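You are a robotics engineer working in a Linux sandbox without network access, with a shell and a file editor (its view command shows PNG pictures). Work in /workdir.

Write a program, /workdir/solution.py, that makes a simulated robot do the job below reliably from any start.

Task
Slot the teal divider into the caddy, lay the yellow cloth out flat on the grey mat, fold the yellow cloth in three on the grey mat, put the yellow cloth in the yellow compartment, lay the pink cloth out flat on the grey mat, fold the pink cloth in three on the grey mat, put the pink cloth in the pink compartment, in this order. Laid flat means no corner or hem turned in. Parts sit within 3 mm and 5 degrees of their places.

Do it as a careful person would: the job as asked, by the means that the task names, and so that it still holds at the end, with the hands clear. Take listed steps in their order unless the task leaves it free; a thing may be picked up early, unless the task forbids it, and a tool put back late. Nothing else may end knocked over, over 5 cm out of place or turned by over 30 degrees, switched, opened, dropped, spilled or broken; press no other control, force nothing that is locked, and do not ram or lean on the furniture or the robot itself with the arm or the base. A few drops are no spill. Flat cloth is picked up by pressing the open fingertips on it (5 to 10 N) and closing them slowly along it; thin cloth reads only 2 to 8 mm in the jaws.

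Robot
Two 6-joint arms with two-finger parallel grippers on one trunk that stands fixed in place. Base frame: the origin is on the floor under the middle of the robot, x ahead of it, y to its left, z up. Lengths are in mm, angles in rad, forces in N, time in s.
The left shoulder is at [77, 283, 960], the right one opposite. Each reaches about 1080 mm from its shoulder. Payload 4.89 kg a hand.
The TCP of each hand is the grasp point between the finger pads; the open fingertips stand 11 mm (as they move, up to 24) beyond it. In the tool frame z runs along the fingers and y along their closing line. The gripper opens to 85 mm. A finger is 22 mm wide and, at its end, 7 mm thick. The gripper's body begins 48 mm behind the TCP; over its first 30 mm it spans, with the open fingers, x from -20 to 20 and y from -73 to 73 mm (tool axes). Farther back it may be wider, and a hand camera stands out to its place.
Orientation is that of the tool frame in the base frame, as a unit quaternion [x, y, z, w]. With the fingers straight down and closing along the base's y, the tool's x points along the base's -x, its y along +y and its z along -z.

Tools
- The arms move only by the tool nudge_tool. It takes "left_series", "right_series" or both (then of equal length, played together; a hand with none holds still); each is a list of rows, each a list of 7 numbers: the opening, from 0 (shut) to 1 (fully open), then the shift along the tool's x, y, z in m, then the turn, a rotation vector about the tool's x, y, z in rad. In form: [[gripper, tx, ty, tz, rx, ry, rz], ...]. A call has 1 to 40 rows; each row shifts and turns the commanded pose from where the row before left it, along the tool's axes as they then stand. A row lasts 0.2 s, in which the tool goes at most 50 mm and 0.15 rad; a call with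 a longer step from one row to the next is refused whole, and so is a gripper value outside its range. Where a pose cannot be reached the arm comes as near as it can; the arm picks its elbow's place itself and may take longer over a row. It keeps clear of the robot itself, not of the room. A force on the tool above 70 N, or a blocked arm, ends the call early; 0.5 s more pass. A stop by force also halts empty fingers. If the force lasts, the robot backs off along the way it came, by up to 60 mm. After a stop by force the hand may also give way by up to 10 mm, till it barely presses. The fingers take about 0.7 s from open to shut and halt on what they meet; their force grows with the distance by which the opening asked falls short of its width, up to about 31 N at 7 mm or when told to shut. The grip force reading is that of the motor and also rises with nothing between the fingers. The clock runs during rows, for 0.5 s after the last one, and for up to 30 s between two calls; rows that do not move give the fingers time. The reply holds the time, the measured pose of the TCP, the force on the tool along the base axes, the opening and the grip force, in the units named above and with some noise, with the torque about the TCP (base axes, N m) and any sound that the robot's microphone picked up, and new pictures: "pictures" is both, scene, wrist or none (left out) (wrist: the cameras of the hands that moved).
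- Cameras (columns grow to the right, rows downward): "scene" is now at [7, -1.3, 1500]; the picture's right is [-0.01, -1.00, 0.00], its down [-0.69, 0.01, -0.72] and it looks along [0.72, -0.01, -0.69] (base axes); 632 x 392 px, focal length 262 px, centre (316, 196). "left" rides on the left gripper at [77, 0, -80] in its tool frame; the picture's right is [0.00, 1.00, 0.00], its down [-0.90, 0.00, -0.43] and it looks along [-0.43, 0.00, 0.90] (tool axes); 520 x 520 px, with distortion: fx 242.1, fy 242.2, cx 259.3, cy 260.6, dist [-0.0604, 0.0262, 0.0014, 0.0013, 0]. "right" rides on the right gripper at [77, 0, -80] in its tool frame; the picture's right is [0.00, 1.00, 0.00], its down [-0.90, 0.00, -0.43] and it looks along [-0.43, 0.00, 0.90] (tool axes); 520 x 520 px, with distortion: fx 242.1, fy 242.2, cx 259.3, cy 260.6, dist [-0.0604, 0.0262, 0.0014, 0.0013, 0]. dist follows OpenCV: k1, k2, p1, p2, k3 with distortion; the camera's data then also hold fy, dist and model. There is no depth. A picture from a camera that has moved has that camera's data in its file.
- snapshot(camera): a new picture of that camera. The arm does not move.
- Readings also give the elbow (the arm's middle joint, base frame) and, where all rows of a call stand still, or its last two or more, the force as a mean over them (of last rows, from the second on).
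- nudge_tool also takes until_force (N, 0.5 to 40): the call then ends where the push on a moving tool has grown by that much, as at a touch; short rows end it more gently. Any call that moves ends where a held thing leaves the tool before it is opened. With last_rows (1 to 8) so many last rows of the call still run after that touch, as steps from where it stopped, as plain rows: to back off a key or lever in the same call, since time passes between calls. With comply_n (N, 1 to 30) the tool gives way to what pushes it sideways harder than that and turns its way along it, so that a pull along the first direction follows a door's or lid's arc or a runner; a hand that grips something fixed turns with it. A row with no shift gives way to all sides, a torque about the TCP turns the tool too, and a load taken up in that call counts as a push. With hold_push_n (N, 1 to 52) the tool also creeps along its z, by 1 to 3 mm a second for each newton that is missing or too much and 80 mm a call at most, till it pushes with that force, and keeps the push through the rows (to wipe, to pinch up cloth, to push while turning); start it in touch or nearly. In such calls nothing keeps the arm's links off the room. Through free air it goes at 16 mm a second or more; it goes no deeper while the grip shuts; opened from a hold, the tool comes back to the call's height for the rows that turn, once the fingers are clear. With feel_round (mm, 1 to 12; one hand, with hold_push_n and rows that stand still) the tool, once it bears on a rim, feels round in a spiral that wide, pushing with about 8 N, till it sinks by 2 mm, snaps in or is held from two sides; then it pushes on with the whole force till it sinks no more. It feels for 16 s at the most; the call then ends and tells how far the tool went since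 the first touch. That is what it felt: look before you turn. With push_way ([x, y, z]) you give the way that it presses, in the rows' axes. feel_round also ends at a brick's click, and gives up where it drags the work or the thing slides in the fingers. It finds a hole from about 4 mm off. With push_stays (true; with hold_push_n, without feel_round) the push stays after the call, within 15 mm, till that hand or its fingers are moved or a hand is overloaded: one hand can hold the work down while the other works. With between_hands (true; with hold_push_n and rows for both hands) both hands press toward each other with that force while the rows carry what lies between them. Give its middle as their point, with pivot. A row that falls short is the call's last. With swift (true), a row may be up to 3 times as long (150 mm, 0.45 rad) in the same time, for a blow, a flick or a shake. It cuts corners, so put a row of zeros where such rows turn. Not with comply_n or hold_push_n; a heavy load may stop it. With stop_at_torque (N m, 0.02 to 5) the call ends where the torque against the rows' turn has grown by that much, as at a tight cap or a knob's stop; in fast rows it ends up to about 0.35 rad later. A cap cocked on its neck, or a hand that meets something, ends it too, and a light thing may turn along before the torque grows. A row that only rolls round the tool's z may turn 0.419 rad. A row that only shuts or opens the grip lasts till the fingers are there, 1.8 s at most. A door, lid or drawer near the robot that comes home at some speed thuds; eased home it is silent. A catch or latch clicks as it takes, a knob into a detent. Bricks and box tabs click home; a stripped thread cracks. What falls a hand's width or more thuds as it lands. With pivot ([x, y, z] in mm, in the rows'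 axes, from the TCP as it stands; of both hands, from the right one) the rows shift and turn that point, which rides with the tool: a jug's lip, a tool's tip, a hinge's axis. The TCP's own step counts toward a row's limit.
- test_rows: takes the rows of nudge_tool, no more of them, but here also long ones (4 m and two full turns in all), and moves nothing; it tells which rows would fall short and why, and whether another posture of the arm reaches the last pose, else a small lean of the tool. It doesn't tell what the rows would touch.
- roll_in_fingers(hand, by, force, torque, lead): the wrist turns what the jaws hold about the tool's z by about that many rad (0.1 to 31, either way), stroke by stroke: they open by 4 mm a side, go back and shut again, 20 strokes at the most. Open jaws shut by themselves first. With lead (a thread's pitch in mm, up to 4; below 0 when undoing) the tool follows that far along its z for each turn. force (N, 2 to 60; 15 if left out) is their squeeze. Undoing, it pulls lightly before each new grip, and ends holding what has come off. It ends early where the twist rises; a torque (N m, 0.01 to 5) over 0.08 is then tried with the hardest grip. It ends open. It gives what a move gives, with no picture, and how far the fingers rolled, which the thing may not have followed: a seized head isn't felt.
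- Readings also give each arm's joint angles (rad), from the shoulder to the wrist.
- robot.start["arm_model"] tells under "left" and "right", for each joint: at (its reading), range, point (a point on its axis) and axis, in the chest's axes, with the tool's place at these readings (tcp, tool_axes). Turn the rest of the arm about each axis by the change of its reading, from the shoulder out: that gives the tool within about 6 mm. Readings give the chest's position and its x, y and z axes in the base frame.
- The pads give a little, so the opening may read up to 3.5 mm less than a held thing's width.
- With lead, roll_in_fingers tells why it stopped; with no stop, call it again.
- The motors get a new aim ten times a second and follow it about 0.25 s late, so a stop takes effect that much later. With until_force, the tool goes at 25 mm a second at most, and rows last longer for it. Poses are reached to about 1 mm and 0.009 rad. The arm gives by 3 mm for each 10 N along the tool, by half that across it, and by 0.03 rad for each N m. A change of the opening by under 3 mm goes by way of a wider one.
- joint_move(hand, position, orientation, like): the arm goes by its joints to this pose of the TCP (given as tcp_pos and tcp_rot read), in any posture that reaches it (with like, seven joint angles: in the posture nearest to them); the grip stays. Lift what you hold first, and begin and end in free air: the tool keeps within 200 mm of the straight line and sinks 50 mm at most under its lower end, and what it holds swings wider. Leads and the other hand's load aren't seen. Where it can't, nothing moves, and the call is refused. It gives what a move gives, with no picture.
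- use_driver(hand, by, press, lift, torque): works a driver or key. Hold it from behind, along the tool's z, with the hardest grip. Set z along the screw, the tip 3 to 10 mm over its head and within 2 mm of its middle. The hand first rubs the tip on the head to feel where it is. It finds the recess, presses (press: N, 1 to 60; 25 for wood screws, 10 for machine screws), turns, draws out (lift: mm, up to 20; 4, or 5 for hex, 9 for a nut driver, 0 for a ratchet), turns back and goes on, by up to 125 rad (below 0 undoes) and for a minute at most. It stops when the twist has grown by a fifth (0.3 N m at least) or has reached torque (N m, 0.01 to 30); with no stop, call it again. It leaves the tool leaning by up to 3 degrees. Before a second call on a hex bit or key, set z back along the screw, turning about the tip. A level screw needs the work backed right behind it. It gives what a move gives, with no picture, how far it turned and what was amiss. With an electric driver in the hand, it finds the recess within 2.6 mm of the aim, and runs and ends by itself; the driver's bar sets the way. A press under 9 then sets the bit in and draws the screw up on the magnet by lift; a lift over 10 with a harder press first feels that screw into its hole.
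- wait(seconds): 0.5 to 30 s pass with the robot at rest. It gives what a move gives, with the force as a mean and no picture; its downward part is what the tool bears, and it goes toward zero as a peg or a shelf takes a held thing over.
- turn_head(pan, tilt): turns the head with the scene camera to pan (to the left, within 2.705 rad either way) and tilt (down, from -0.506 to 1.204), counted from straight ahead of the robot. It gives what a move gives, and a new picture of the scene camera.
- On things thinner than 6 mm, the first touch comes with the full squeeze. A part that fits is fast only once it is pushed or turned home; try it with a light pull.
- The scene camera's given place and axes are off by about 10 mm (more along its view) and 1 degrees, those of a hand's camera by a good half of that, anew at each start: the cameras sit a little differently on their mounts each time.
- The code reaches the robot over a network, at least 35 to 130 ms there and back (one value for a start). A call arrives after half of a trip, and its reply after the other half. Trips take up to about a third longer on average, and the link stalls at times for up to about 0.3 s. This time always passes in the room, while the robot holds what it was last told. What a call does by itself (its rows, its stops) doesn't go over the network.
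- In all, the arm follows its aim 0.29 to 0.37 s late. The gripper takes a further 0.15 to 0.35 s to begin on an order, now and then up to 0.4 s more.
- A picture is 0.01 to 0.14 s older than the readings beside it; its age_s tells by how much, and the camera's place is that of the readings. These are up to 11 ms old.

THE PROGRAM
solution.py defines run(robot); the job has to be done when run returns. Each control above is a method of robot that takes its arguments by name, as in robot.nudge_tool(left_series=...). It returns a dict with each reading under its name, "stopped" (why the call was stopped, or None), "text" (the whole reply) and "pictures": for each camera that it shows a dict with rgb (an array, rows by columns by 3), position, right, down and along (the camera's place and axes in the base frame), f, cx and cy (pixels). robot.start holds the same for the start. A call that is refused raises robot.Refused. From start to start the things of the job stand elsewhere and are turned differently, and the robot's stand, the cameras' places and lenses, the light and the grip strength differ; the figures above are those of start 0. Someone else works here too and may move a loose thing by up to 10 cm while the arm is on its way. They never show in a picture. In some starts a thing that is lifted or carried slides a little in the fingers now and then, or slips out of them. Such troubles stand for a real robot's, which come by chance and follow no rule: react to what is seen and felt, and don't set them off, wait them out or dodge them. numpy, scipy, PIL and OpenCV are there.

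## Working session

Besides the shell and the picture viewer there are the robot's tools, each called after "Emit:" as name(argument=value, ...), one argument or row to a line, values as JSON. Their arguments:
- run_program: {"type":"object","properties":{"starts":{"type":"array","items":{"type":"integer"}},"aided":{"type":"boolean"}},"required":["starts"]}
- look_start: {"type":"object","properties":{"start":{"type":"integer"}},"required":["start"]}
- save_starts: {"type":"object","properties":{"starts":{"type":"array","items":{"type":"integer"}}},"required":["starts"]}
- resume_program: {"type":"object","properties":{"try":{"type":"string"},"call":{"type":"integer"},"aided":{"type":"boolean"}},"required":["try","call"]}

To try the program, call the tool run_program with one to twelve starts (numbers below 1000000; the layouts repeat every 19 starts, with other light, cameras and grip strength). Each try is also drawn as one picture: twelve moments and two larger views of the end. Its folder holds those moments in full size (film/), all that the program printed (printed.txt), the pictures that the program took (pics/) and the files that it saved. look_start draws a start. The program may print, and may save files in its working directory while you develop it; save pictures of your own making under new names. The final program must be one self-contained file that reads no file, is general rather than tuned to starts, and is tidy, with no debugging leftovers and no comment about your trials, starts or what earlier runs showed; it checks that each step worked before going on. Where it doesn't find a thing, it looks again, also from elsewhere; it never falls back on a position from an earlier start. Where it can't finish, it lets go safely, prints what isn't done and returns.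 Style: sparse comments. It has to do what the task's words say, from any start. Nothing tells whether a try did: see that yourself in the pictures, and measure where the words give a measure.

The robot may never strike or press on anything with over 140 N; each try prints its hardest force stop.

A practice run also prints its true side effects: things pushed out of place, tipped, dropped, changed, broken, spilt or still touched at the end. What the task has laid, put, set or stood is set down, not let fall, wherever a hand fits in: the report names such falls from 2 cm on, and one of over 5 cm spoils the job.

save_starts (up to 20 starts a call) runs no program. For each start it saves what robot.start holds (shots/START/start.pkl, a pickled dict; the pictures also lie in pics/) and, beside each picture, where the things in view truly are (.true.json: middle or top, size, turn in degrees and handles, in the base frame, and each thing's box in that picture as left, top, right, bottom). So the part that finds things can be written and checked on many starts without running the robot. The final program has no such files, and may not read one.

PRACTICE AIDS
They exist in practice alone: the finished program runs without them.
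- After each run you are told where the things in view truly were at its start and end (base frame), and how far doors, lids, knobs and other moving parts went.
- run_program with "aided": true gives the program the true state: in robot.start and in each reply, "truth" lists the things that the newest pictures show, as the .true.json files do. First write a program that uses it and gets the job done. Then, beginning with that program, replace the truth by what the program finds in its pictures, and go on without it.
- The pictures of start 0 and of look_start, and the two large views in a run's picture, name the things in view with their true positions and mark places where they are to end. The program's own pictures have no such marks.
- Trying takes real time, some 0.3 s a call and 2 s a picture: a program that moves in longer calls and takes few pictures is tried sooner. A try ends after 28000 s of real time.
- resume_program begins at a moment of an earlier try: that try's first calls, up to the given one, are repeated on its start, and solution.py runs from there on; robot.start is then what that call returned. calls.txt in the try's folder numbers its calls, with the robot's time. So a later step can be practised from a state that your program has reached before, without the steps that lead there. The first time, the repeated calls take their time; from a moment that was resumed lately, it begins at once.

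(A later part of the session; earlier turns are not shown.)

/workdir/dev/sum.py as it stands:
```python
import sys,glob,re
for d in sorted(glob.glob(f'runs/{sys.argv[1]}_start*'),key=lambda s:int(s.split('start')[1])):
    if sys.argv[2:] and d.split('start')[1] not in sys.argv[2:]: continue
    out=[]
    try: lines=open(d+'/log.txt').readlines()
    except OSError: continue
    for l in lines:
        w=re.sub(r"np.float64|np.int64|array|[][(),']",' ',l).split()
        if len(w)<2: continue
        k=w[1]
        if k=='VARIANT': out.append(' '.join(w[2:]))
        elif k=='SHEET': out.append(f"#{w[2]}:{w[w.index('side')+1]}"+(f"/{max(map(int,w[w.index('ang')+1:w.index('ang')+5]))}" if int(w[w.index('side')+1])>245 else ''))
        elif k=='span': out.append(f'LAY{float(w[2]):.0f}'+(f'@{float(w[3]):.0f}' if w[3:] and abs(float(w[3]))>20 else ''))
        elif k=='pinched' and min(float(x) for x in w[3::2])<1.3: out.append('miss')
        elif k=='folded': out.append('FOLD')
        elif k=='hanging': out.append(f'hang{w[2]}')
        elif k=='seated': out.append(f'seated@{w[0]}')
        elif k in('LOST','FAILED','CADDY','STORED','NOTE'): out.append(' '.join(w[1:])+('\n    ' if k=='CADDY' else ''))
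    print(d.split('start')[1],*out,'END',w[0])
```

Emit:
run_program(
  starts=[114,115,116,117,118,121,122,124,126,127,129,131],
  aided=true,
)

```text
start 114: the program ran to its end; ended at 558 s after 274 calls; force stops 1, the hardest at 70 N; side effects: wash tub was pushed out of place; picture: runs/034_start114/film.png
truly, at the start (base frame, mm): caddy divider middle [1021.0, -112.0, 768.0], turned -69.0 degrees; yellow cloth middle [703.0, 300.0, 756.0]; grey mat top [760.0, -25.0, 742.0], turned -90.0 degrees; yellow compartment top [765.0, -285.0, 745.0], turned -90.0 degrees; pink cloth middle [877.0, 318.0, 757.0]; pink compartment top [765.0, -415.0, 745.0], turned -90.0 degrees; cloth caddy middle [765.0, -350.0, 760.0], turned -90.0 degrees; wash tub middle [792.0, 311.0, 757.0], turned -85.0 degrees; tin middle [715.0, 470.0, 749.0], turned -78.0 degrees; ring cutter middle [815.0, 470.0, 750.0], turned -90.0 degrees; pink box right front ear middle [689.0, 568.0, 741.0], turned to -0.0 degrees (shut 90.0, open 0.0)
truly, at the end (base frame, mm): caddy divider middle [769.0, -350.0, 767.0], turned 0.0 degrees; yellow cloth middle [769.0, -278.0, 750.0]; grey mat top [760.0, -25.0, 742.0], turned -90.0 degrees; yellow compartment top [768.0, -284.0, 745.0], turned -90.0 degrees; pink cloth middle [765.0, -412.0, 749.0]; pink compartment top [768.0, -414.0, 745.0], turned -90.0 degrees; tin middle [715.0, 470.0, 749.0], turned -78.0 degrees; wash tub middle [692.0, 305.0, 757.0], turned -88.0 degrees; pink box right front ear middle [689.0, 568.0, 741.0], turned to -0.0 degrees (shut 90.0, open 0.0); pink box inner wall middle [633.0, 680.0, 741.0], turned to -0.0 degrees (shut 90.0, open 0.0); cloth caddy middle [768.0, -349.0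, 760.0], turned -90.0 degrees; pink box wall top middle [661.0, 680.0, 741.0], turned to -0.0 degrees (shut 90.0, open 0.0); pink box front wall middle [690.0, 680.0, 741.0], turned to -0.0 degrees (shut 90.0, open 0.0)
truly, parts that move: pink box right front ear turns from 90 (shut) to 0 (open) degrees: -0 at the start, -0 to -0 on the way, -0 at the end; pink box inner wall turns from 90 (shut) to 0 (open) degrees: -0 at the start, -0 to -0 on the way, -0 at the end; pink box wall top turns from 90 (shut) to 0 (open) degrees: -0 at the start, -0 to -0 on the way, -0 at the end; pink box front wall turns from 90 (shut) to 0 (open) degrees: -0 at the start, -0 to -0 on the way, -0 at the end; pink box right side turns from 90 (shut) to 0 (open) degrees: 0 at the start, 0 to 0 on the way, 0 at the end; pink box right back ear turns from 90 (shut) to 0 (open) degrees: 0 at the start, 0 to 0 on the way, 0 at the end; pink box right lid wing turns from 90 (shut) to 0 (open) degrees: 0 at the start, 0 to 0 on the way, 0 at the end; pink box back wall turns from 90 (shut) to 0 (open) degrees: -0 at the start, -0 to -0 on the way, -0 at the end

start 115: the program ran to its end; ended at 469 s after 240 calls; force stops 0; side effects: none; picture: runs/034_start115/film.png
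truly, at the start (base frame, mm): caddy divider middle [904.0, -158.0, 768.0], turned -101.0 degrees; yellow cloth middle [596.0, 238.0, 756.0]; grey mat top [660.0, -75.0, 742.0], turned -90.0 degrees; yellow compartment top [665.0, -335.0, 745.0], turned -90.0 degrees; pink cloth middle [769.0, 218.0, 757.0]; pink compartment top [665.0, -465.0, 745.0], turned -90.0 degrees; wash tub middle [685.0, 230.0, 757.0], turned -97.0 degrees; cloth caddy middle [665.0, -400.0, 760.0], turned -90.0 degrees; tin middle [615.0, 420.0, 749.0], turned -78.0 degrees; ring cutter middle [715.0, 420.0, 750.0], turned -90.0 degrees
truly, at the end (base frame, mm): caddy divider middle [667.0, -401.0, 767.0], turned -1.0 degrees; yellow cloth middle [668.0, -336.0, 751.0]; grey mat top [660.0, -75.0, 742.0], turned -90.0 degrees; yellow compartment top [668.0, -336.0, 745.0], turned -91.0 degrees; pink cloth middle [669.0, -469.0, 751.0]; pink compartment top [667.0, -466.0, 745.0], turned -91.0 degrees; tin middle [615.0, 420.0, 749.0], turned -78.0 degrees; pink box right front ear middle [589.0, 518.0, 741.0], turned to -0.0 degrees (shut 90.0, open 0.0); cloth caddy middle [667.0, -401.0, 760.0], turned -91.0 degrees; pink box inner wall middle [533.0, 630.0, 741.0], turned to -0.0 degrees (shut 90.0, open 0.0); pink box wall top middle [561.0, 630.0, 741.0], turned to -0.0 degrees (shut 90.0, open 0.0); pink box front wall middle [590.0, 630.0, 741.0], turned to -0.0 degrees (shut 90.0, open 0.0); ring cutter middle [715.0, 420.0, 750.0], turned -90.0 degrees; pink box right side middle [691.0, 518.0, 741.0], turned to 0.0 degrees (shut 90.0, open 0.0); pink box middle [691.0, 630.0, 741.0], turned -90.0 degrees; wash tub middle [684.0, 228.0, 757.0], turned -97.0 degrees
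truly, parts that move: pink box right front ear turns from 90 (shut) to 0 (open) degrees: -0 at the start, -0 to -0 on the way, -0 at the end; pink box inner wall turns from 90 (shut) to 0 (open) degrees: -0 at the start, -0 to -0 on the way, -0 at the end; pink box wall top turns from 90 (shut) to 0 (open) degrees: -0 at the start, -0 to -0 on the way, -0 at the end; pink box front wall turns from 90 (shut) to 0 (open) degrees: -0 at the start, -0 to -0 on the way, -0 at the end; pink box right side turns from 90 (shut) to 0 (open) degrees: 0 at the start, 0 to 0 on the way, 0 at the end; pink box right back ear turns from 90 (shut) to 0 (open) degrees: 0 at the start, 0 to 0 on the way, 0 at the end; pink box right lid wing turns from 90 (shut) to 0 (open) degrees: 0 at the start, 0 to 0 on the way, 0 at the end; pink box back wall turns from 90 (shut) to 0 (open) degrees: -0 at the start, -0 to -0 on the way, -0 at the end

start 116: the program ran to its end; ended at 523 s after 258 calls; force stops 0; side effects: none; picture: runs/034_start116/film.png
truly, at the start (base frame, mm): caddy divider middle [1006.0, -160.0, 768.0], turned -91.0 degrees; yellow cloth middle [709.0, 200.0, 756.0]; grey mat top [760.0, -125.0, 742.0], turned -90.0 degrees; yellow compartment top [765.0, -385.0, 745.0], turned -90.0 degrees; pink cloth middle [883.0, 183.0, 757.0]; pink compartment top [765.0, -515.0, 745.0], turned -90.0 degrees; cloth caddy middle [765.0, -450.0, 760.0], turned -90.0 degrees; wash tub middle [798.0, 193.0, 757.0], turned -96.0 degrees; tin middle [715.0, 370.0, 749.0], turned -78.0 degrees
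truly, at the end (base frame, mm): caddy divider middle [769.0, -451.0, 767.0], turned -1.0 degrees; yellow cloth middle [762.0, -388.0, 751.0]; grey mat top [760.0, -125.0, 742.0], turned -90.0 degrees; yellow compartment top [771.0, -387.0, 745.0], turned -91.0 degrees; pink cloth middle [756.0, -490.0, 759.0]; pink compartment top [769.0, -517.0, 745.0], turned -91.0 degrees; pink box inner wall middle [633.0, 580.0, 741.0], turned to -0.0 degrees (shut 90.0, open 0.0); pink box right front ear middle [689.0, 468.0, 741.0], turned to -0.0 degrees (shut 90.0, open 0.0); pink box wall top middle [661.0, 580.0, 741.0], turned to -0.0 degrees (shut 90.0, open 0.0); tin middle [715.0, 370.0, 749.0], turned -78.0 degrees; pink box front wall middle [690.0, 580.0, 741.0], turned to -0.0 degrees (shut 90.0, open 0.0); cloth caddy middle [770.0, -452.0, 760.0], turned -91.0 degrees; pink box right side middle [791.0, 468.0, 741.0], turned to 0.0 degrees (shut 90.0, open 0.0)
truly, parts that move: pink box inner wall turns from 90 (shut) to 0 (open) degrees: -0 at the start, -0 to -0 on the way, -0 at the end; pink box right front ear turns from 90 (shut) to 0 (open) degrees: -0 at the start, -0 to -0 on the way, -0 at the end; pink box wall top turns from 90 (shut) to 0 (open) degrees: -0 at the start, -0 to -0 on the way, -0 at the end; pink box front wall turns from 90 (shut) to 0 (open) degrees: -0 at the start, -0 to -0 on the way, -0 at the end; pink box right side turns from 90 (shut) to 0 (open) degrees: 0 at the start, 0 to 0 on the way, 0 at the end; pink box left front ear turns from 90 (shut) to 0 (open) degrees: -0 at the start, -0 to -0 on the way, -0 at the end; pink box right back ear turns from 90 (shut) to 0 (open) degrees: 0 at the start, 0 to 0 on the way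, 0 at the end; pink box right lid wing turns from 90 (shut) to 0 (open) degrees: 0 at the start, 0 to 0 on the way, 0 at the end

start 117: the program ran to its end; ended at 495 s after 242 calls; force stops 0; side effects: none; picture: runs/034_start117/film.png
truly, at the start (base frame, mm): caddy divider middle [925.0, 15.0, 768.0], turned -93.0 degrees; yellow cloth middle [708.0, 301.0, 756.0]; grey mat top [710.0, 25.0, 742.0], turned -90.0 degrees; yellow compartment top [715.0, -235.0, 745.0], turned -90.0 degrees; pink cloth middle [883.0, 308.0, 757.0]; pink compartment top [715.0, -365.0, 745.0], turned -90.0 degrees; cloth caddy middle [715.0, -300.0, 760.0], turned -90.0 degrees; wash tub middle [797.0, 307.0, 757.0], turned -89.0 degrees; divider rest middle [925.0, 15.0, 749.0], turned -93.0 degrees; tin middle [665.0, 520.0, 749.0], turned -78.0 degrees
truly, at the end (base frame, mm): caddy divider middle [718.0, -302.0, 767.0], turned 0.0 degrees; yellow cloth middle [717.0, -235.0, 752.0]; grey mat top [710.0, 25.0, 742.0], turned -90.0 degrees; yellow compartment top [718.0, -237.0, 745.0], turned -90.0 degrees; pink cloth middle [718.0, -360.0, 751.0]; pink compartment top [718.0, -367.0, 745.0], turned -90.0 degrees; tin middle [665.0, 520.0, 749.0], turned -78.0 degrees; pink box right front ear middle [639.0, 618.0, 741.0], turned to -0.0 degrees (shut 90.0, open 0.0); cloth caddy middle [718.0, -302.0, 760.0], turned -90.0 degrees; ring cutter middle [765.0, 520.0, 750.0], turned -90.0 degrees; folded teal t-shirt middle [646.0, -706.0, 770.0], turned -89.0 degrees; folded teal t-shirt middle [643.0, -715.0, 750.0], turned -91.0 degrees; pink box inner wall middle [583.0, 730.0, 741.0], turned to -0.0 degrees (shut 90.0, open 0.0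); pink box right side middle [741.0, 618.0, 741.0], turned to 0.0 degrees (shut 90.0, open 0.0); pink box wall top middle [611.0, 730.0, 741.0], turned to -0.0 degrees (shut 90.0, open 0.0)
truly, parts that move: pink box right front ear turns from 90 (shut) to 0 (open) degrees: -0 at the start, -0 to -0 on the way, -0 at the end; pink box inner wall turns from 90 (shut) to 0 (open) degrees: -0 at the start, -0 to -0 on the way, -0 at the end; pink box right side turns from 90 (shut) to 0 (open) degrees: 0 at the start, 0 to 0 on the way, 0 at the end; pink box wall top turns from 90 (shut) to 0 (open) degrees: -0 at the start, -0 to -0 on the way, -0 at the end; pink box right back ear turns from 90 (shut) to 0 (open) degrees: 0 at the start, 0 to 0 on the way, 0 at the end; pink box right lid wing turns from 90 (shut) to 0 (open) degrees: 0 at the start, 0 to 0 on the way, 0 at the end; pink box back wall turns from 90 (shut) to 0 (open) degrees: -0 at the start, -0 to -0 on the way, -0 at the end; pink box front wall turns from 90 (shut) to 0 (open) degrees: -0 at the start, -0 to -0 on the way, -0 at the end

start 118: the program ran to its end; ended at 519 s after 257 calls; force stops 0; side effects: none; picture: runs/034_start118/film.png
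truly, at the start (base frame, mm): caddy divider middle [845.0, -176.0, 768.0], turned -98.0 degrees; yellow cloth middle [555.0, 252.0, 756.0]; grey mat top [610.0, -75.0, 742.0], turned -90.0 degrees; yellow compartment top [615.0, -335.0, 745.0], turned -90.0 degrees; pink cloth middle [729.0, 261.0, 757.0]; pink compartment top [615.0, -465.0, 745.0], turned -90.0 degrees; wash tub middle [644.0, 258.0, 757.0], turned -88.0 degrees; tin middle [565.0, 420.0, 749.0], turned -78.0 degrees; cloth caddy middle [615.0, -400.0, 760.0], turned -90.0 degrees; ring cutter middle [665.0, 420.0, 750.0], turned -90.0 degrees; divider rest middle [845.0, -176.0, 749.0], turned -98.0 degrees
truly, at the end (base frame, mm): caddy divider middle [618.0, -403.0, 767.0], turned -1.0 degrees; yellow cloth middle [608.0, -340.0, 751.0]; grey mat top [610.0, -75.0, 742.0], turned -90.0 degrees; yellow compartment top [618.0, -338.0, 745.0], turned -91.0 degrees; pink cloth middle [619.0, -467.0, 749.0]; pink compartment top [616.0, -468.0, 745.0], turned -91.0 degrees; tin middle [565.0, 420.0, 749.0], turned -78.0 degrees; pink box right front ear middle [539.0, 518.0, 741.0], turned to -0.0 degrees (shut 90.0, open 0.0); cloth caddy middle [617.0, -403.0, 760.0], turned -91.0 degrees; ring cutter middle [665.0, 420.0, 750.0], turned -90.0 degrees; pink box right side middle [641.0, 518.0, 741.0], turned to 0.0 degrees (shut 90.0, open 0.0); pink box inner wall middle [483.0, 630.0, 741.0], turned to -0.0 degrees (shut 90.0, open 0.0); pink box wall top middle [511.0, 630.0, 741.0], turned to -0.0 degrees (shut 90.0, open 0.0); pink box front wall middle [540.0, 630.0, 741.0], turned to -0.0 degrees (shut 90.0, open 0.0); wash tub middle [643.0, 255.0, 757.0], turned -88.0 degrees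; pink box middle [641.0, 630.0, 741.0], turned -90.0 degrees
truly, parts that move: pink box right front ear turns from 90 (shut) to 0 (open) degrees: -0 at the start, -0 to -0 on the way, -0 at the end; pink box right side turns from 90 (shut) to 0 (open) degrees: 0 at the start, 0 to 0 on the way, 0 at the end; pink box inner wall turns from 90 (shut) to 0 (open) degrees: -0 at the start, -0 to -0 on the way, -0 at the end; pink box wall top turns from 90 (shut) to 0 (open) degrees: -0 at the start, -0 to -0 on the way, -0 at the end; pink box front wall turns from 90 (shut) to 0 (open) degrees: -0 at the start, -0 to -0 on the way, -0 at the end; pink box right back ear turns from 90 (shut) to 0 (open) degrees: 0 at the start, 0 to 0 on the way, 0 at the end; pink box right lid wing turns from 90 (shut) to 0 (open) degrees: 0 at the start, 0 to 0 on the way, 0 at the end; pink box back wall turns from 90 (shut) to 0 (open) degrees: -0 at the start, -0 to -0 on the way, -0 at the end

start 121: the program ran to its end; ended at 491 s after 235 calls; force stops 0; side effects: none; picture: runs/034_start121/film.png
truly, at the start (base frame, mm): caddy divider middle [950.0, -119.0, 768.0], turned -103.0 degrees; yellow cloth middle [742.0, 307.0, 756.0]; grey mat top [710.0, -25.0, 742.0], turned -90.0 degrees; yellow compartment top [715.0, -285.0, 745.0], turned -90.0 degrees; pink cloth middle [907.0, 250.0, 757.0]; pink compartment top [715.0, -415.0, 745.0], turned -90.0 degrees; tin middle [665.0, 470.0, 749.0], turned -78.0 degrees; wash tub middle [827.0, 280.0, 757.0], turned -110.0 degrees; cloth caddy middle [715.0, -350.0, 760.0], turned -90.0 degrees; ring cutter middle [765.0, 470.0, 750.0], turned -90.0 degrees; pink box right side middle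 [741.0, 568.0, 741.0], turned to 0.0 degrees (shut 90.0, open 0.0); pink box right front ear middle [639.0, 568.0, 741.0], turned to -0.0 degrees (shut 90.0, open 0.0); pink box right back ear middle [843.0, 568.0, 741.0], turned to 0.0 degrees (shut 90.0, open 0.0); pink box right lid wing middle [943.0, 579.0, 741.0], turned to 0.0 degrees (shut 90.0, open 0.0); pink box front wall middle [640.0, 680.0, 741.0], turned to -0.0 degrees (shut 90.0, open 0.0); pink box middle [741.0, 680.0, 741.0], turned -90.0 degrees
truly, at the end (base frame, mm): caddy divider middle [718.0, -350.0, 767.0], turned -1.0 degrees; yellow cloth middle [715.0, -284.0, 752.0]; grey mat top [710.0, -25.0, 742.0], turned -90.0 degrees; yellow compartment top [720.0, -286.0, 745.0], turned -91.0 degrees; pink cloth middle [719.0, -416.0, 751.0]; pink compartment top [718.0, -416.0, 745.0], turned -91.0 degrees; tin middle [665.0, 470.0, 749.0], turned -78.0 degrees; pink box right front ear middle [639.0, 568.0, 741.0], turned to -0.0 degrees (shut 90.0, open 0.0); cloth caddy middle [719.0, -351.0, 760.0], turned -91.0 degrees; pink box inner wall middle [583.0, 680.0, 741.0], turned to -0.0 degrees (shut 90.0, open 0.0); pink box wall top middle [611.0, 680.0, 741.0], turned to -0.0 degrees (shut 90.0, open 0.0); ring cutter middle [765.0, 470.0, 750.0], turned -90.0 degrees; pink box front wall middle [640.0, 680.0, 741.0], turned to -0.0 degrees (shut 90.0, open 0.0); pink box right side middle [741.0, 568.0, 741.0], turned to 0.0 degrees (shut 90.0, open 0.0)
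truly, parts that move: pink box right side turns from 90 (shut) to 0 (open) degrees: 0 at the start, 0 to 0 on the way, 0 at the end; pink box right front ear turns from 90 (shut) to 0 (open) degrees: -0 at the start, -0 to -0 on the way, -0 at the end; pink box right back ear turns from 90 (shut) to 0 (open) degrees: 0 at the start, 0 to 0 on the way, 0 at the end; pink box right lid wing turns from 90 (shut) to 0 (open) degrees: 0 at the start, 0 to 0 on the way, 0 at the end; pink box front wall turns from 90 (shut) to 0 (open) degrees: -0 at the start, -0 to -0 on the way, -0 at the end; pink box inner wall turns from 90 (shut) to 0 (open) degrees: -0 at the start, -0 to -0 on the way, -0 at the end; pink box wall top turns from 90 (shut) to 0 (open) degrees: -0 at the start, -0 to -0 on the way, -0 at the end; pink box back wall turns from 90 (shut) to 0 (open) degrees: -0 at the start, -0 to -0 on the way, -0 at the end

start 122: the program ran to its end; ended at 464 s after 241 calls; force stops 0; side effects: none; picture: runs/034_start122/film.png
truly, at the start (base frame, mm): caddy divider middle [850.0, -88.0, 768.0], turned -95.0 degrees; yellow cloth middle [639.0, 259.0, 756.0]; grey mat top [610.0, -75.0, 742.0], turned -90.0 degrees; yellow compartment top [615.0, -335.0, 745.0], turned -90.0 degrees; pink cloth middle [810.0, 223.0, 757.0]; pink compartment top [615.0, -465.0, 745.0], turned -90.0 degrees; tin middle [565.0, 420.0, 749.0], turned -78.0 degrees; wash tub middle [726.0, 243.0, 757.0], turned -103.0 degrees; cloth caddy middle [615.0, -400.0, 760.0], turned -90.0 degrees; ring cutter middle [665.0, 420.0, 750.0], turned -90.0 degrees; pink box right front ear middle [539.0, 518.0, 741.0], turned to -0.0 degrees (shut 90.0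, open 0.0)
truly, at the end (base frame, mm): caddy divider middle [619.0, -399.0, 767.0], turned 0.0 degrees; yellow cloth middle [612.0, -333.0, 752.0]; grey mat top [610.0, -75.0, 742.0], turned -90.0 degrees; yellow compartment top [618.0, -334.0, 745.0], turned -90.0 degrees; pink cloth middle [612.0, -466.0, 750.0]; pink compartment top [618.0, -464.0, 745.0], turned -90.0 degrees; tin middle [565.0, 420.0, 749.0], turned -78.0 degrees; pink box right front ear middle [539.0, 518.0, 741.0], turned to -0.0 degrees (shut 90.0, open 0.0); cloth caddy middle [618.0, -399.0, 760.0], turned -90.0 degrees; ring cutter middle [665.0, 420.0, 750.0], turned -90.0 degrees; pink box right side middle [641.0, 518.0, 741.0], turned to 0.0 degrees (shut 90.0, open 0.0); pink box inner wall middle [483.0, 630.0, 741.0], turned to -0.0 degrees (shut 90.0, open 0.0); pink box wall top middle [511.0, 630.0, 741.0], turned to -0.0 degrees (shut 90.0, open 0.0); pink box front wall middle [540.0, 630.0, 741.0], turned to -0.0 degrees (shut 90.0, open 0.0); pink box middle [641.0, 630.0, 741.0], turned -90.0 degrees; pink box right back ear middle [743.0, 518.0, 741.0], turned to 0.0 degrees (shut 90.0, open 0.0)
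truly, parts that move: pink box right front ear turns from 90 (shut) to 0 (open) degrees: -0 at the start, -0 to -0 on the way, -0 at the end; pink box right side turns from 90 (shut) to 0 (open) degrees: 0 at the start, 0 to 0 on the way, 0 at the end; pink box inner wall turns from 90 (shut) to 0 (open) degrees: -0 at the start, -0 to -0 on the way, -0 at the end; pink box wall top turns from 90 (shut) to 0 (open) degrees: -0 at the start, -0 to -0 on the way, -0 at the end; pink box front wall turns from 90 (shut) to 0 (open) degrees: -0 at the start, -0 to -0 on the way, -0 at the end; pink box right back ear turns from 90 (shut) to 0 (open) degrees: 0 at the start, 0 to 0 on the way, 0 at the end; pink box right lid wing turns from 90 (shut) to 0 (open) degrees: 0 at the start, 0 to 0 on the way, 0 at the end; pink box back wall turns from 90 (shut) to 0 (open) degrees: -0 at the start, -0 to -0 on the way, -0 at the end

start 124: the program ran to its end; ended at 538 s after 267 calls; force stops 0; side effects: none; picture: runs/034_start124/film.png
truly, at the start (base frame, mm): caddy divider middle [891.0, 35.0, 768.0], turned -101.0 degrees; yellow cloth middle [673.0, 321.0, 756.0]; grey mat top [660.0, 25.0, 742.0], turned -90.0 degrees; yellow compartment top [665.0, -235.0, 745.0], turned -90.0 degrees; pink cloth middle [848.0, 313.0, 757.0]; pink compartment top [665.0, -365.0, 745.0], turned -90.0 degrees; wash tub middle [762.0, 319.0, 757.0], turned -94.0 degrees; cloth caddy middle [665.0, -300.0, 760.0], turned -90.0 degrees; ring cutter middle [715.0, 520.0, 750.0], turned -90.0 degrees; tin middle [615.0, 520.0, 749.0], turned -78.0 degrees; pink box right side middle [691.0, 618.0, 741.0], turned to 0.0 degrees (shut 90.0, open 0.0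)
truly, at the end (base frame, mm): caddy divider middle [668.0, -302.0, 767.0], turned 0.0 degrees; yellow cloth middle [667.0, -237.0, 752.0]; grey mat top [660.0, 25.0, 742.0], turned -90.0 degrees; yellow compartment top [668.0, -237.0, 745.0], turned -90.0 degrees; pink cloth middle [669.0, -363.0, 752.0]; pink compartment top [668.0, -367.0, 745.0], turned -90.0 degrees; tin middle [615.0, 520.0, 749.0], turned -78.0 degrees; pink box right front ear middle [589.0, 618.0, 741.0], turned to -0.0 degrees (shut 90.0, open 0.0); cloth caddy middle [668.0, -302.0, 760.0], turned -90.0 degrees; ring cutter middle [715.0, 520.0, 750.0], turned -90.0 degrees; folded teal t-shirt middle [596.0, -706.0, 770.0], turned -89.0 degrees; pink box right side middle [691.0, 618.0, 741.0], turned to 0.0 degrees (shut 90.0, open 0.0); folded teal t-shirt middle [593.0, -715.0, 750.0], turned -91.0 degrees; pink box inner wall middle [533.0, 730.0, 741.0], turned to -0.0 degrees (shut 90.0, open 0.0); pink box wall top middle [561.0, 730.0, 741.0], turned to -0.0 degrees (shut 90.0, open 0.0); wash tub middle [762.0, 319.0, 757.0], turned -94.0 degrees
truly, parts that move: pink box right side turns from 90 (shut) to 0 (open) degrees: 0 at the start, 0 to 0 on the way, 0 at the end; pink box right front ear turns from 90 (shut) to 0 (open) degrees: -0 at the start, -0 to -0 on the way, -0 at the end; pink box inner wall turns from 90 (shut) to 0 (open) degrees: -0 at the start, -0 to -0 on the way, -0 at the end; pink box wall top turns from 90 (shut) to 0 (open) degrees: -0 at the start, -0 to -0 on the way, -0 at the end; pink box front wall turns from 90 (shut) to 0 (open) degrees: -0 at the start, -0 to -0 on the way, -0 at the end; pink box right back ear turns from 90 (shut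) to 0 (open) degrees: 0 at the start, 0 to 0 on the way, 0 at the end; pink box right lid wing turns from 90 (shut) to 0 (open) degrees: 0 at the start, 0 to 0 on the way, 0 at the end; pink box back wall turns from 90 (shut) to 0 (open) degrees: -0 at the start, -0 to -0 on the way, -0 at the end

start 126: the program ran to its end; ended at 1084 s after 526 calls; force stops 0; side effects: none; picture: runs/034_start126/film.png
truly, at the start (base frame, mm): caddy divider middle [958.0, 84.0, 768.0], turned -84.0 degrees; yellow cloth middle [685.0, 377.0, 756.0]; grey mat top [710.0, 75.0, 742.0], turned -90.0 degrees; yellow compartment top [715.0, -185.0, 745.0], turned -90.0 degrees; pink cloth middle [859.0, 370.0, 757.0]; pink compartment top [715.0, -315.0, 745.0], turned -90.0 degrees; cloth caddy middle [715.0, -250.0, 760.0], turned -90.0 degrees; tin middle [665.0, 570.0, 749.0], turned -78.0 degrees; wash tub middle [774.0, 375.0, 757.0], turned -93.0 degrees; ring cutter middle [765.0, 570.0, 750.0], turned -90.0 degrees; pink box right front ear middle [639.0, 668.0, 741.0], turned to -0.0 degrees (shut 90.0, open 0.0); pink box right side middle [741.0, 668.0, 741.0], turned to 0.0 degrees (shut 90.0, open 0.0)
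truly, at the end (base frame, mm): caddy divider middle [720.0, -251.0, 767.0], turned 0.0 degrees; yellow cloth middle [726.0, -182.0, 750.0]; grey mat top [710.0, 75.0, 742.0], turned -90.0 degrees; yellow compartment top [722.0, -186.0, 745.0], turned -90.0 degrees; pink cloth middle [716.0, -313.0, 750.0]; pink compartment top [721.0, -316.0, 745.0], turned -90.0 degrees; tin middle [665.0, 570.0, 749.0], turned -78.0 degrees; folded teal t-shirt middle [646.0, -656.0, 770.0], turned -89.0 degrees; folded teal t-shirt middle [643.0, -665.0, 750.0], turned -91.0 degrees; pink box right front ear middle [639.0, 668.0, 741.0], turned to -0.0 degrees (shut 90.0, open 0.0); wash tub middle [774.0, 375.0, 757.0], turned -93.0 degrees; cloth caddy middle [721.0, -251.0, 760.0], turned -90.0 degrees; ring cutter middle [765.0, 570.0, 750.0], turned -90.0 degrees
truly, parts that move: pink box right front ear turns from 90 (shut) to 0 (open) degrees: -0 at the start, -0 to -0 on the way, -0 at the end; pink box right side turns from 90 (shut) to 0 (open) degrees: 0 at the start, 0 to 0 on the way, 0 at the end; pink box right back ear turns from 90 (shut) to 0 (open) degrees: 0 at the start, 0 to 0 on the way, 0 at the end; pink box right lid wing turns from 90 (shut) to 0 (open) degrees: 0 at the start, 0 to 0 on the way, 0 at the end; pink box front wall turns from 90 (shut) to 0 (open) degrees: -0 at the start, -0 to -0 on the way, -0 at the end; pink box back wall turns from 90 (shut) to 0 (open) degrees: -0 at the start, -0 to -0 on the way, -0 at the end; pink box wall top turns from 90 (shut) to 0 (open) degrees: -0 at the start, -0 to -0 on the way, -0 at the end; pink box inner wall turns from 90 (shut) to 0 (open) degrees: -0 at the start, -0 to -0 on the way, -0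 at the end

start 127: the program ran to its end; ended at 831 s after 413 calls; force stops 0; side effects: none; picture: runs/034_start127/film.png
truly, at the start (base frame, mm): caddy divider middle [880.0, -11.0, 768.0], turned -95.0 degrees; yellow cloth middle [648.0, 277.0, 756.0]; grey mat top [660.0, -25.0, 742.0], turned -90.0 degrees; yellow compartment top [665.0, -285.0, 745.0], turned -90.0 degrees; pink cloth middle [818.0, 314.0, 757.0]; pink compartment top [665.0, -415.0, 745.0], turned -90.0 degrees; wash tub middle [734.0, 298.0, 757.0], turned -79.0 degrees; cloth caddy middle [665.0, -350.0, 760.0], turned -90.0 degrees; tin middle [615.0, 470.0, 749.0], turned -78.0 degrees; ring cutter middle [715.0, 470.0, 750.0], turned -90.0 degrees; pink box right front ear middle [589.0, 568.0, 741.0], turned to -0.0 degrees (shut 90.0, open 0.0); pink box right side middle [691.0, 568.0, 741.0], turned to 0.0 degrees (shut 90.0, open 0.0); pink box right back ear middle [793.0, 568.0, 741.0], turned to 0.0 degrees (shut 90.0, open 0.0); divider rest middle [880.0, -11.0, 749.0], turned -95.0 degrees
truly, at the end (base frame, mm): caddy divider middle [670.0, -350.0, 767.0], turned 0.0 degrees; yellow cloth middle [665.0, -281.0, 751.0]; grey mat top [660.0, -25.0, 742.0], turned -90.0 degrees; yellow compartment top [670.0, -284.0, 745.0], turned -90.0 degrees; pink cloth middle [678.0, -416.0, 750.0]; pink compartment top [670.0, -414.0, 745.0], turned -90.0 degrees; tin middle [615.0, 470.0, 749.0], turned -78.0 degrees; pink box right front ear middle [589.0, 568.0, 741.0], turned to -0.0 degrees (shut 90.0, open 0.0); cloth caddy middle [670.0, -349.0, 760.0], turned -90.0 degrees; ring cutter middle [715.0, 470.0, 750.0], turned -90.0 degrees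; pink box right side middle [691.0, 568.0, 741.0], turned to 0.0 degrees (shut 90.0, open 0.0); pink box inner wall middle [533.0, 680.0, 741.0], turned to -0.0 degrees (shut 90.0, open 0.0); pink box wall top middle [561.0, 680.0, 741.0], turned to -0.0 degrees (shut 90.0, open 0.0); pink box front wall middle [590.0, 680.0, 741.0], turned to -0.0 degrees (shut 90.0, open 0.0); wash tub middle [734.0, 299.0, 757.0], turned -78.0 degrees; folded teal t-shirt middle [596.0, -756.0, 770.0], turned -89.0 degrees
truly, parts that move: pink box right front ear turns from 90 (shut) to 0 (open) degrees: -0 at the start, -0 to -0 on the way, -0 at the end; pink box right side turns from 90 (shut) to 0 (open) degrees: 0 at the start, 0 to 0 on the way, 0 at the end; pink box right back ear turns from 90 (shut) to 0 (open) degrees: 0 at the start, 0 to 0 on the way, 0 at the end; pink box inner wall turns from 90 (shut) to 0 (open) degrees: -0 at the start, -0 to -0 on the way, -0 at the end; pink box wall top turns from 90 (shut) to 0 (open) degrees: -0 at the start, -0 to -0 on the way, -0 at the end; pink box front wall turns from 90 (shut) to 0 (open) degrees: -0 at the start, -0 to -0 on the way, -0 at the end; pink box right lid wing turns from 90 (shut) to 0 (open) degrees: 0 at the start, 0 to 0 on the way, 0 at the end; pink box back wall turns from 90 (shut) to 0 (open) degrees: -0 at the start, -0 to -0 on the way, -0 at the end

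start 129: the program ran to its end; ended at 374 s after 191 calls; force stops 1, the hardest at 70 N; side effects: polish pink is still touched; picture: runs/034_start129/film.png
truly, at the start (base frame, mm): caddy divider middle [924.0, -5.0, 768.0], turned -90.0 degrees; yellow cloth middle [599.0, 382.0, 756.0]; grey mat top [660.0, 75.0, 742.0], turned -90.0 degrees; yellow compartment top [665.0, -185.0, 745.0], turned -90.0 degrees; pink cloth middle [774.0, 379.0, 757.0]; pink compartment top [665.0, -315.0, 745.0], turned -90.0 degrees; wash tub middle [688.0, 382.0, 757.0], turned -92.0 degrees; tin middle [615.0, 570.0, 749.0], turned -78.0 degrees; ring cutter middle [715.0, 570.0, 750.0], turned -90.0 degrees; cloth caddy middle [665.0, -250.0, 760.0], turned -90.0 degrees; pink box right front ear middle [589.0, 668.0, 741.0], turned to -0.0 degrees (shut 90.0, open 0.0); pink box right side middle [691.0, 668.0, 741.0], turned to 0.0 degrees (shut 90.0, open 0.0); pink box right back ear middle [793.0, 668.0, 741.0], turned to 0.0 degrees (shut 90.0, open 0.0)
truly, at the end (base frame, mm): caddy divider middle [668.0, -250.0, 767.0], turned 0.0 degrees; yellow cloth middle [667.0, -184.0, 751.0]; grey mat top [660.0, 75.0, 742.0], turned -90.0 degrees; yellow compartment top [668.0, -184.0, 745.0], turned -90.0 degrees; pink cloth middle [494.0, 497.0, 880.0]; pink compartment top [669.0, -314.0, 745.0], turned -90.0 degrees; wash tub middle [686.0, 382.0, 757.0], turned -92.0 degrees; folded teal t-shirt middle [596.0, -656.0, 770.0], turned -89.0 degrees; folded teal t-shirt middle [593.0, -665.0, 750.0], turned -91.0 degrees; pink box right front ear middle [589.0, 668.0, 741.0], turned to -0.0 degrees (shut 90.0, open 0.0); ring cutter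 middle [715.0, 570.0, 750.0], turned -90.0 degrees; cloth caddy middle [669.0, -249.0, 760.0], turned -90.0 degrees; pink box right side middle [691.0, 668.0, 741.0], turned to -0.0 degrees (shut 90.0, open 0.0)
truly, parts that move: pink box right front ear turns from 90 (shut) to 0 (open) degrees: -0 at the start, -0 to -0 on the way, -0 at the end; pink box right side turns from 90 (shut) to 0 (open) degrees: 0 at the start, 0 to 0 on the way, -0 at the end; pink box right back ear turns from 90 (shut) to 0 (open) degrees: 0 at the start, 0 to 0 on the way, 0 at the end; pink box right lid wing turns from 90 (shut) to 0 (open) degrees: 0 at the start, 0 to 0 on the way, 0 at the end; pink box front wall turns from 90 (shut) to 0 (open) degrees: -0 at the start, -0 to -0 on the way, -0 at the end; pink box wall top turns from 90 (shut) to 0 (open) degrees: -0 at the start, -0 to -0 on the way, -0 at the end; pink box inner wall turns from 90 (shut) to 0 (open) degrees: -0 at the start, -0 to -0 on the way, -0 at the end; pink box back wall turns from 90 (shut) to 0 (open) degrees: -0 at the start, -0 to -0 on the way, -0 at the end
Stopped: the pink cloth could not be seen. Not done: lay out, fold and store the pink cloth.

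start 131: the program ran to its end; ended at 466 s after 247 calls; force stops 1, the hardest at 70 N; side effects: wash tub was pushed out of place; polish pink is still touched; picture: runs/034_start131/film.png
truly, at the start (base frame, mm): caddy divider middle [1010.0, -75.0, 768.0], turned -112.0 degrees; yellow cloth middle [702.0, 311.0, 756.0]; grey mat top [760.0, 25.0, 742.0], turned -90.0 degrees; yellow compartment top [765.0, -235.0, 745.0], turned -90.0 degrees; pink cloth middle [876.0, 313.0, 757.0]; pink compartment top [765.0, -365.0, 745.0], turned -90.0 degrees; cloth caddy middle [765.0, -300.0, 760.0], turned -90.0 degrees; tin middle [715.0, 520.0, 749.0], turned -78.0 degrees; wash tub middle [791.0, 314.0, 757.0], turned -90.0 degrees; pink box right front ear middle [689.0, 618.0, 741.0], turned to -0.0 degrees (shut 90.0, open 0.0); ring cutter middle [815.0, 520.0, 750.0], turned -90.0 degrees; pink box right side middle [791.0, 618.0, 741.0], turned to 0.0 degrees (shut 90.0, open 0.0)
truly, at the end (base frame, mm): caddy divider middle [770.0, -301.0, 767.0], turned 0.0 degrees; yellow cloth middle [777.0, -237.0, 750.0]; grey mat top [760.0, 25.0, 742.0], turned -90.0 degrees; yellow compartment top [771.0, -236.0, 745.0], turned -90.0 degrees; pink cloth middle [494.0, 480.0, 883.0]; pink compartment top [770.0, -366.0, 745.0], turned -90.0 degrees; wash tub middle [684.0, 313.0, 757.0], turned -88.0 degrees; tin middle [715.0, 520.0, 749.0], turned -78.0 degrees; pink box right front ear middle [689.0, 618.0, 741.0], turned to -0.0 degrees (shut 90.0, open 0.0); cloth caddy middle [771.0, -301.0, 760.0], turned -90.0 degrees; folded teal t-shirt middle [696.0, -706.0, 770.0], turned -89.0 degrees
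truly, parts that move: pink box right front ear turns from 90 (shut) to 0 (open) degrees: -0 at the start, -0 to -0 on the way, -0 at the end; pink box right side turns from 90 (shut) to 0 (open) degrees: 0 at the start, 0 to 0 on the way, -0 at the end; pink box inner wall turns from 90 (shut) to 0 (open) degrees: -0 at the start, -0 to -0 on the way, 0 at the end; pink box right back ear turns from 90 (shut) to 0 (open) degrees: 0 at the start, 0 to 0 on the way, 0 at the end; pink box right lid wing turns from 90 (shut) to 0 (open) degrees: 0 at the start, 0 to 0 on the way, 0 at the end; pink box front wall turns from 90 (shut) to 0 (open) degrees: -0 at the start, -0 to -0 on the way, -0 at the end; pink box wall top turns from 90 (shut) to 0 (open) degrees: -0 at the start, -0 to -0 on the way, 0 at the end; pink box back wall turns from 90 (shut) to 0 (open) degrees: -0 at the start, -0 to -0 on the way, -0 at the end
Stopped: the pink cloth could not be seen. Not done: lay out, fold and store the pink cloth.
```

```bash
cd /workdir; python3 dev/sum.py 034 | cut -c1-900; for s in 114 129 131; do echo == $s; grep -n -B8 -A8 "limit at 70" runs/034_start$s/log.txt | cut -c1-230; done
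```

```text
114 seated@105.3 #1:173 LAY167 #2:246/126 LAY226 #3:241 #4:255/102 #5:255/110 FOLD #6:152 hang88 STORED 0.36 134 -23 129 51 -132 35 -133 -18 28.0 #9:175 #10:184 LAY171@31 #11:229 miss LAY217 #12:249/102 #13:255/102 FOLD #14:147 hang96 STORED 0.25 125 -34 124 44 -134 41 -134 -30 28.0 END 555.6
115 seated@105.7 #1:172 LAY182 #2:251/146 #3:254/119 #4:257/102 #5:257/106 FOLD #6:155 hang84 STORED 0.26 118 -33 123 46 -138 28 -128 -40 34.0 #9:174 LAY196 #10:246/102 #11:252/95 #12:256/102 FOLD #13:155 hang88 STORED 0.25 123 -39 130 40 -136 28 -125 -42 29.0 END 465.2
116 seated@107.1 #1:172 LAY185 #2:241 LAY235 #3:249/102 #4:254/106 #5:255/106 FOLD #6:155 NOTE squeeze 10.4 NOTE regather 3.4 hang92 STORED 0.3 121 30 -141 34 -139 -32 121 -28 32.0 #9:176 LAY207 #10:247/106 #11:255/102 #12:256/98 FOLD #13:148 NOTE squeeze 6.9 NOTE regather 6.9 NOTE squeeze 6.9 NOTE rock 2.9 hang92 STORED 0.33 114 49 -133 55 -137 18 92 -35 54.0 END 519.5
117 seated@106.4 #1:171 LAY175 #2:251/123 #3:254/106 FOLD #4:151 hang84 STORED 0.33 127 -26 126 38 -135 39 -121 -40 33.0 #7:174 #8:202 LAY174 #9:238 LAY226 #10:252/109 #11:254/102 FOLD #12:153 hang104 STORED 0.36 127 41 -129 42 -133 -29 121 -43 25.0 END 491.7
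118 seated@102.0 #1:174 LAY195 #2:245 LAY229 #3:249/116 #4:253/107 #5:255/107 FOLD #6:153 NOTE squeeze 9.2 NOTE regather 8.0 NOTE squeeze 8.0 NOTE rock 7.4 NOTE rock 2.5 hang88 STORED 0.26 109 -45 120 38 -148 35 -138 -45 26.0 #9:175 LAY219 #10:250/109 #11:255/107 #12:256/106 FOLD #13:150 NOTE squeeze 9.5 6.8 NOTE regather 3.2 3.5 hang104 STORED 0.3 131 -34 130 42 -132 42 -119 -33 24.0 END 516.5
121 seated@104.5 #1:172 LAY176 #2:254/111 #3:255/106 FOLD #4:155 NOTE squeeze 8.0 NOTE regather 2.2 hang108 STORED 0.27 124 -30 119 47 -141 33 -133 -40 38.0 #7:175 #8:199 LAY195 #9:241 #10:254/98 #11:256/102 FOLD #12:154 hang104 STORED 0.32 122 -34 126 43 -135 37 -127 -43 32.0 END 487.6
122 seated@99.5 #1:172 LAY184 #2:247/124 #3:253/106 #4:256/106 #5:256/107 FOLD #6:151 NOTE squeeze 7.6 NOTE regather 2.7 hang84 STORED 0.28 118 -34 121 39 -130 46 -127 -35 20.0 #9:174 LAY208 #10:249/111 #11:255/115 #12:257/110 FOLD #13:152 NOTE squeeze 8.1 NOTE regather 2.4 hang88 STORED 0.26 121 -29 121 38 -143 36 -133 -38 34.0 END 461.0
124 seated@121.1 #1:172 LAY181 #2:251/143 #3:254/102 FOLD #4:155 NOTE squeeze 10.4 6.9 NOTE regather 2.0 3.5 hang96 STORED 0.3 129 -33 127 45 -139 26 -126 -36 33.0 #7:174 LOST left 0.0 #8:155 LAY225@-86 #9:207 LAY222 #10:246/115 #11:255/115 #12:255/115 FOLD #13:150 hang92 STORED 0.36 133 -22 131 39 -124 51 -142 -21 27.0 END 535.0
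126 seated@110.6 #1:171 LAY167 #2:247/125 #3:254/102 #4:253/98 #5:254/102 #6:254/98 #7:254/102 LAY227 #8:250/102 #9:250/98 #10:251/98 #11:251/102 #12:251/102 FOLD #13:154 NOTE squeeze 8.2 NOTE regather 2.8 hang192 #15:194 LAY216 #16:199 miss LAY221@-67 #17:241 LAY223 #18:238 LAY208 #19:250/107 #20:254/111 FOLD #21:154 hang188 #23:200 LAY226 #24:241 #25:255/110 #26:256/111 miss FOLD #27:151 hang88 STORED 0.41 132 -18 129 46 -124 47 -135 -21 41.0 #30:173 #31:200 LAY188 #32:244 #33:253/106 #34:256/98 FOLD #35:151 NOTE squeeze 8.7 NOTE regather 2.9 hang100 STORED 0.31 125 -25 122 41 -138 43 -127 -33 31.0 END 1080.8
127 seated@118.9 #1:172 LAY187 #2:245 #3:252/115 #4:255/102 #5:256/106 FOLD #6:155 hang196 #8:174 LAY238 #9:237 LAY223 #10:247/111 #11:248/115 #12:252/112 #13:251/107 #14:255/107 #15:251/106 miss LAY225 #16:251/105 #17:255/102 #18:253/107 FOLD #19:149 NOTE squeeze 8.6 NOTE regather 3.9 hang92 STORED 0.24 122 -29 118 47 -138 42 -130 -32 24.0 #22:173 LAY197 #23:249/102 #24:255/103 #25:257/102 FOLD #26:151 NOTE squeeze 8.7 NOTE regather 2.6 hang104 STORED 0.31 139 -32 132 47 -121 42 -124 -29 27.0 END 828.1
129 seated@108.3 #1:172 LAY181 #2:251/150 #3:254/117 #4:256/111 #5:256/115 FOLD #6:155 hang92 STORED 0.21 120 -39 126 45 -129 41 -125 -40 31.0 #9:173 FAILED the pink cloth could not be seen END 366.8
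131 seated@106.3 #1:173 LAY171 #2:249/130 miss LAY238 #3:248/106 #4:253/103 #5:254/106 FOLD #6:152 NOTE squeeze 6.6 NOTE regather 4.0 hang92 STORED 0.3 132 -42 127 36 -134 37 -120 -33 30.0 #9:175 #10:285/108 FAILED the pink cloth could not be seen END 460.5
== 114
63- 298.9   upright [ 2.57 -3.07  0.  ]
64- 309.7   fit_caddy [ 768.21 -348.16    0.61  148.76    8.56] 0.08 [60, 20, 20, 60, 20, 20]
65- 309.7   caddy [-0.85  0.39] [-0.15 -0.2 ]
66- 309.7 STORED 0.36 [] [([[134, -23], [129, 51], [-132, 35], [-133, -18]], 28.0)]
67- 320.0 SHEET 9 [121. 343.] 4 size [192. 194.] side 175 ang [98, 94, 86, 104] sides [179. 168. 187. 149.] top [(40.0, [2, 7, 7, 8])]
68- 320.0   take left [778.24 395.39 747.55] 0 -85.91 [ 0. -0.  0.]
69- 320.0   take right [790.24 227.39 747.55] 22 64.09 [13.11 26.98  0.  ]
70- 336.1   touch [0.25] [(array([-0.6,  0.2,  1.8]), [-0.01, 0.01, -0.06])]
71: 341.9    stopped: stopped in row 2 (left hand): the force on the tool passed its limit at 70 N (the readings are from after the stop); the commanded pose is now the measured one
72- 351.2   touch [1.95] [(array([ 0.2, -0.2,  2.4]), [-0.02, -0.05, 0.01])]
73- 364.4 SHEET 10 [-33. 335.] 31 size [197. 222.] side 184 ang [111, 95, 155, 92] sides [184. 171. 177. 163.] top [(45.0, [5, 4, 13, 6])]
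74- 364.4   take left [597.92 363.3  747.55] 8 -59.09 [ 0. -0.  0.]
75- 364.4   take right [685.92 216.3  747.55] 0 105.91 [-2.19  7.69  0.  ]
76- 364.4   apart 147.35
77- 370.8   unmoved 0.16
78- 373.8    stopped: stopped in row 5 (right hand): the force on the tool changed by as much as was asked; the commanded pose now lies on the row's line, as far along as the tool got
79- 376.5   touch [2.3  3.04] [(array([0.2, 0.1, 6.5]), [0.04, -0.15, 0.02]), (array([-0.1, -0.6,  6.7]), [-0.11, 0.18, 0.01])]
== 129
54- 287.4   upright [0. 0. 0.]
55- 297.4   fit_caddy [ 668.74 -249.03    0.23  148.66    8.48] 0.13 [60, 20, 20, 57, 20, 20]
56- 297.4   caddy [-1.12  0.43] [-0.25  0.38]
57- 297.4 STORED 0.21 [] [([[120, -39], [126, 45], [-129, 41], [-125, -40]], 31.0)]
58- 305.7 SHEET 9 [119. 306.] -3 size [190. 191.] side 173 ang [99, 95, 95, 112] sides [174. 162. 184. 151.] top [(41.0, [5, 8, 8, 9])]
59- 305.7   take left [688.39 467.36 748.23] 0 -92.83 [ 0.  0. -0.]
60- 305.7   take right [680.39 305.36 748.23] 6 87.17 [ 1.18 23.97  0.  ]
61- 319.6   touch [-0.53] [(array([-0.4,  0.1,  2. ]), [0.1, -0.02, 0.02])]
62: 320.7    stopped: stopped in row 2 (left hand): the force on the tool passed its limit at 70 N (the readings are from after the stop); the commanded pose is now the measured one
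63- 330.4   touch [3.17] [(array([-0.1, -0.2,  2.7]), [-0.07, 0.07, 0.03])]
64- 366.8 FAILED the pink cloth could not be seen
== 131
69- 327.4   upright [0. 0. 0.]
70- 336.9   fit_caddy [ 771.91 -302.41   -0.9   148.4     8.49] 0.16 [60, 17, 20, 54, 20, 20]
71- 336.9   caddy [-0.68 -0.12] [ 0.35 -0.46]
72- 336.9 STORED 0.3 [] [([[132, -42], [127, 36], [-134, 37], [-120, -33]], 30.0)]
73- 345.6 SHEET 9 [117. 293.] 0 size [192. 194.] side 175 ang [95, 98, 90, 106] sides [178. 168. 188. 149.] top [(41.0, [3, 6, 8, 7])]
74- 345.6   take left [786.16 399.85 749.05] 0 -91.02 [-0. -0.  0.]
75- 345.6   take right [783.16 231.85 749.05] 20 73.98 [ 8.83 30.76  0.  ]
76- 359.8   touch [-1.45] [(array([-0.5,  0.3,  1.8]), [-0.02, 0.0, -0.01])]
77: 361.0    stopped: stopped in row 3 (left hand): the force on the tool passed its limit at 70 N (the readings are from after the stop); the commanded pose is now the measured one
78- 370.8   touch [-1.05] [(array([-0.8,  0.2,  2. ]), [-0.01, 0.04, 0.01])]
79- 412.6 SHEET 10 [234. 700.] 0 size [368. 274.] side 285 ang [95, 90, 75, 108] sides [370. 264. 366. 192.] top [(289.0, [117, 180, 230, 184])]
80- 412.6   take left [816.75 858.27 749.05] 8 -89.35 [ 0.  0. -0.]
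81- 412.6   take right [819.75 594.27 749.05] 34 90.65 [-0.68 60.    0.  ]
82- 412.6   apart 286.76
83- 418.8   unmoved 0.0
84- 421.1   touch [215.46 192.83] [(array([-0.5,  0.7,  0.2]), [0.02, 0.07, -0.02]), (array([-0.1,  1.2,  0.8]), [0.01, -0.02, 0.02])]
85- 460.5 FAILED the pink cloth could not be seen
```

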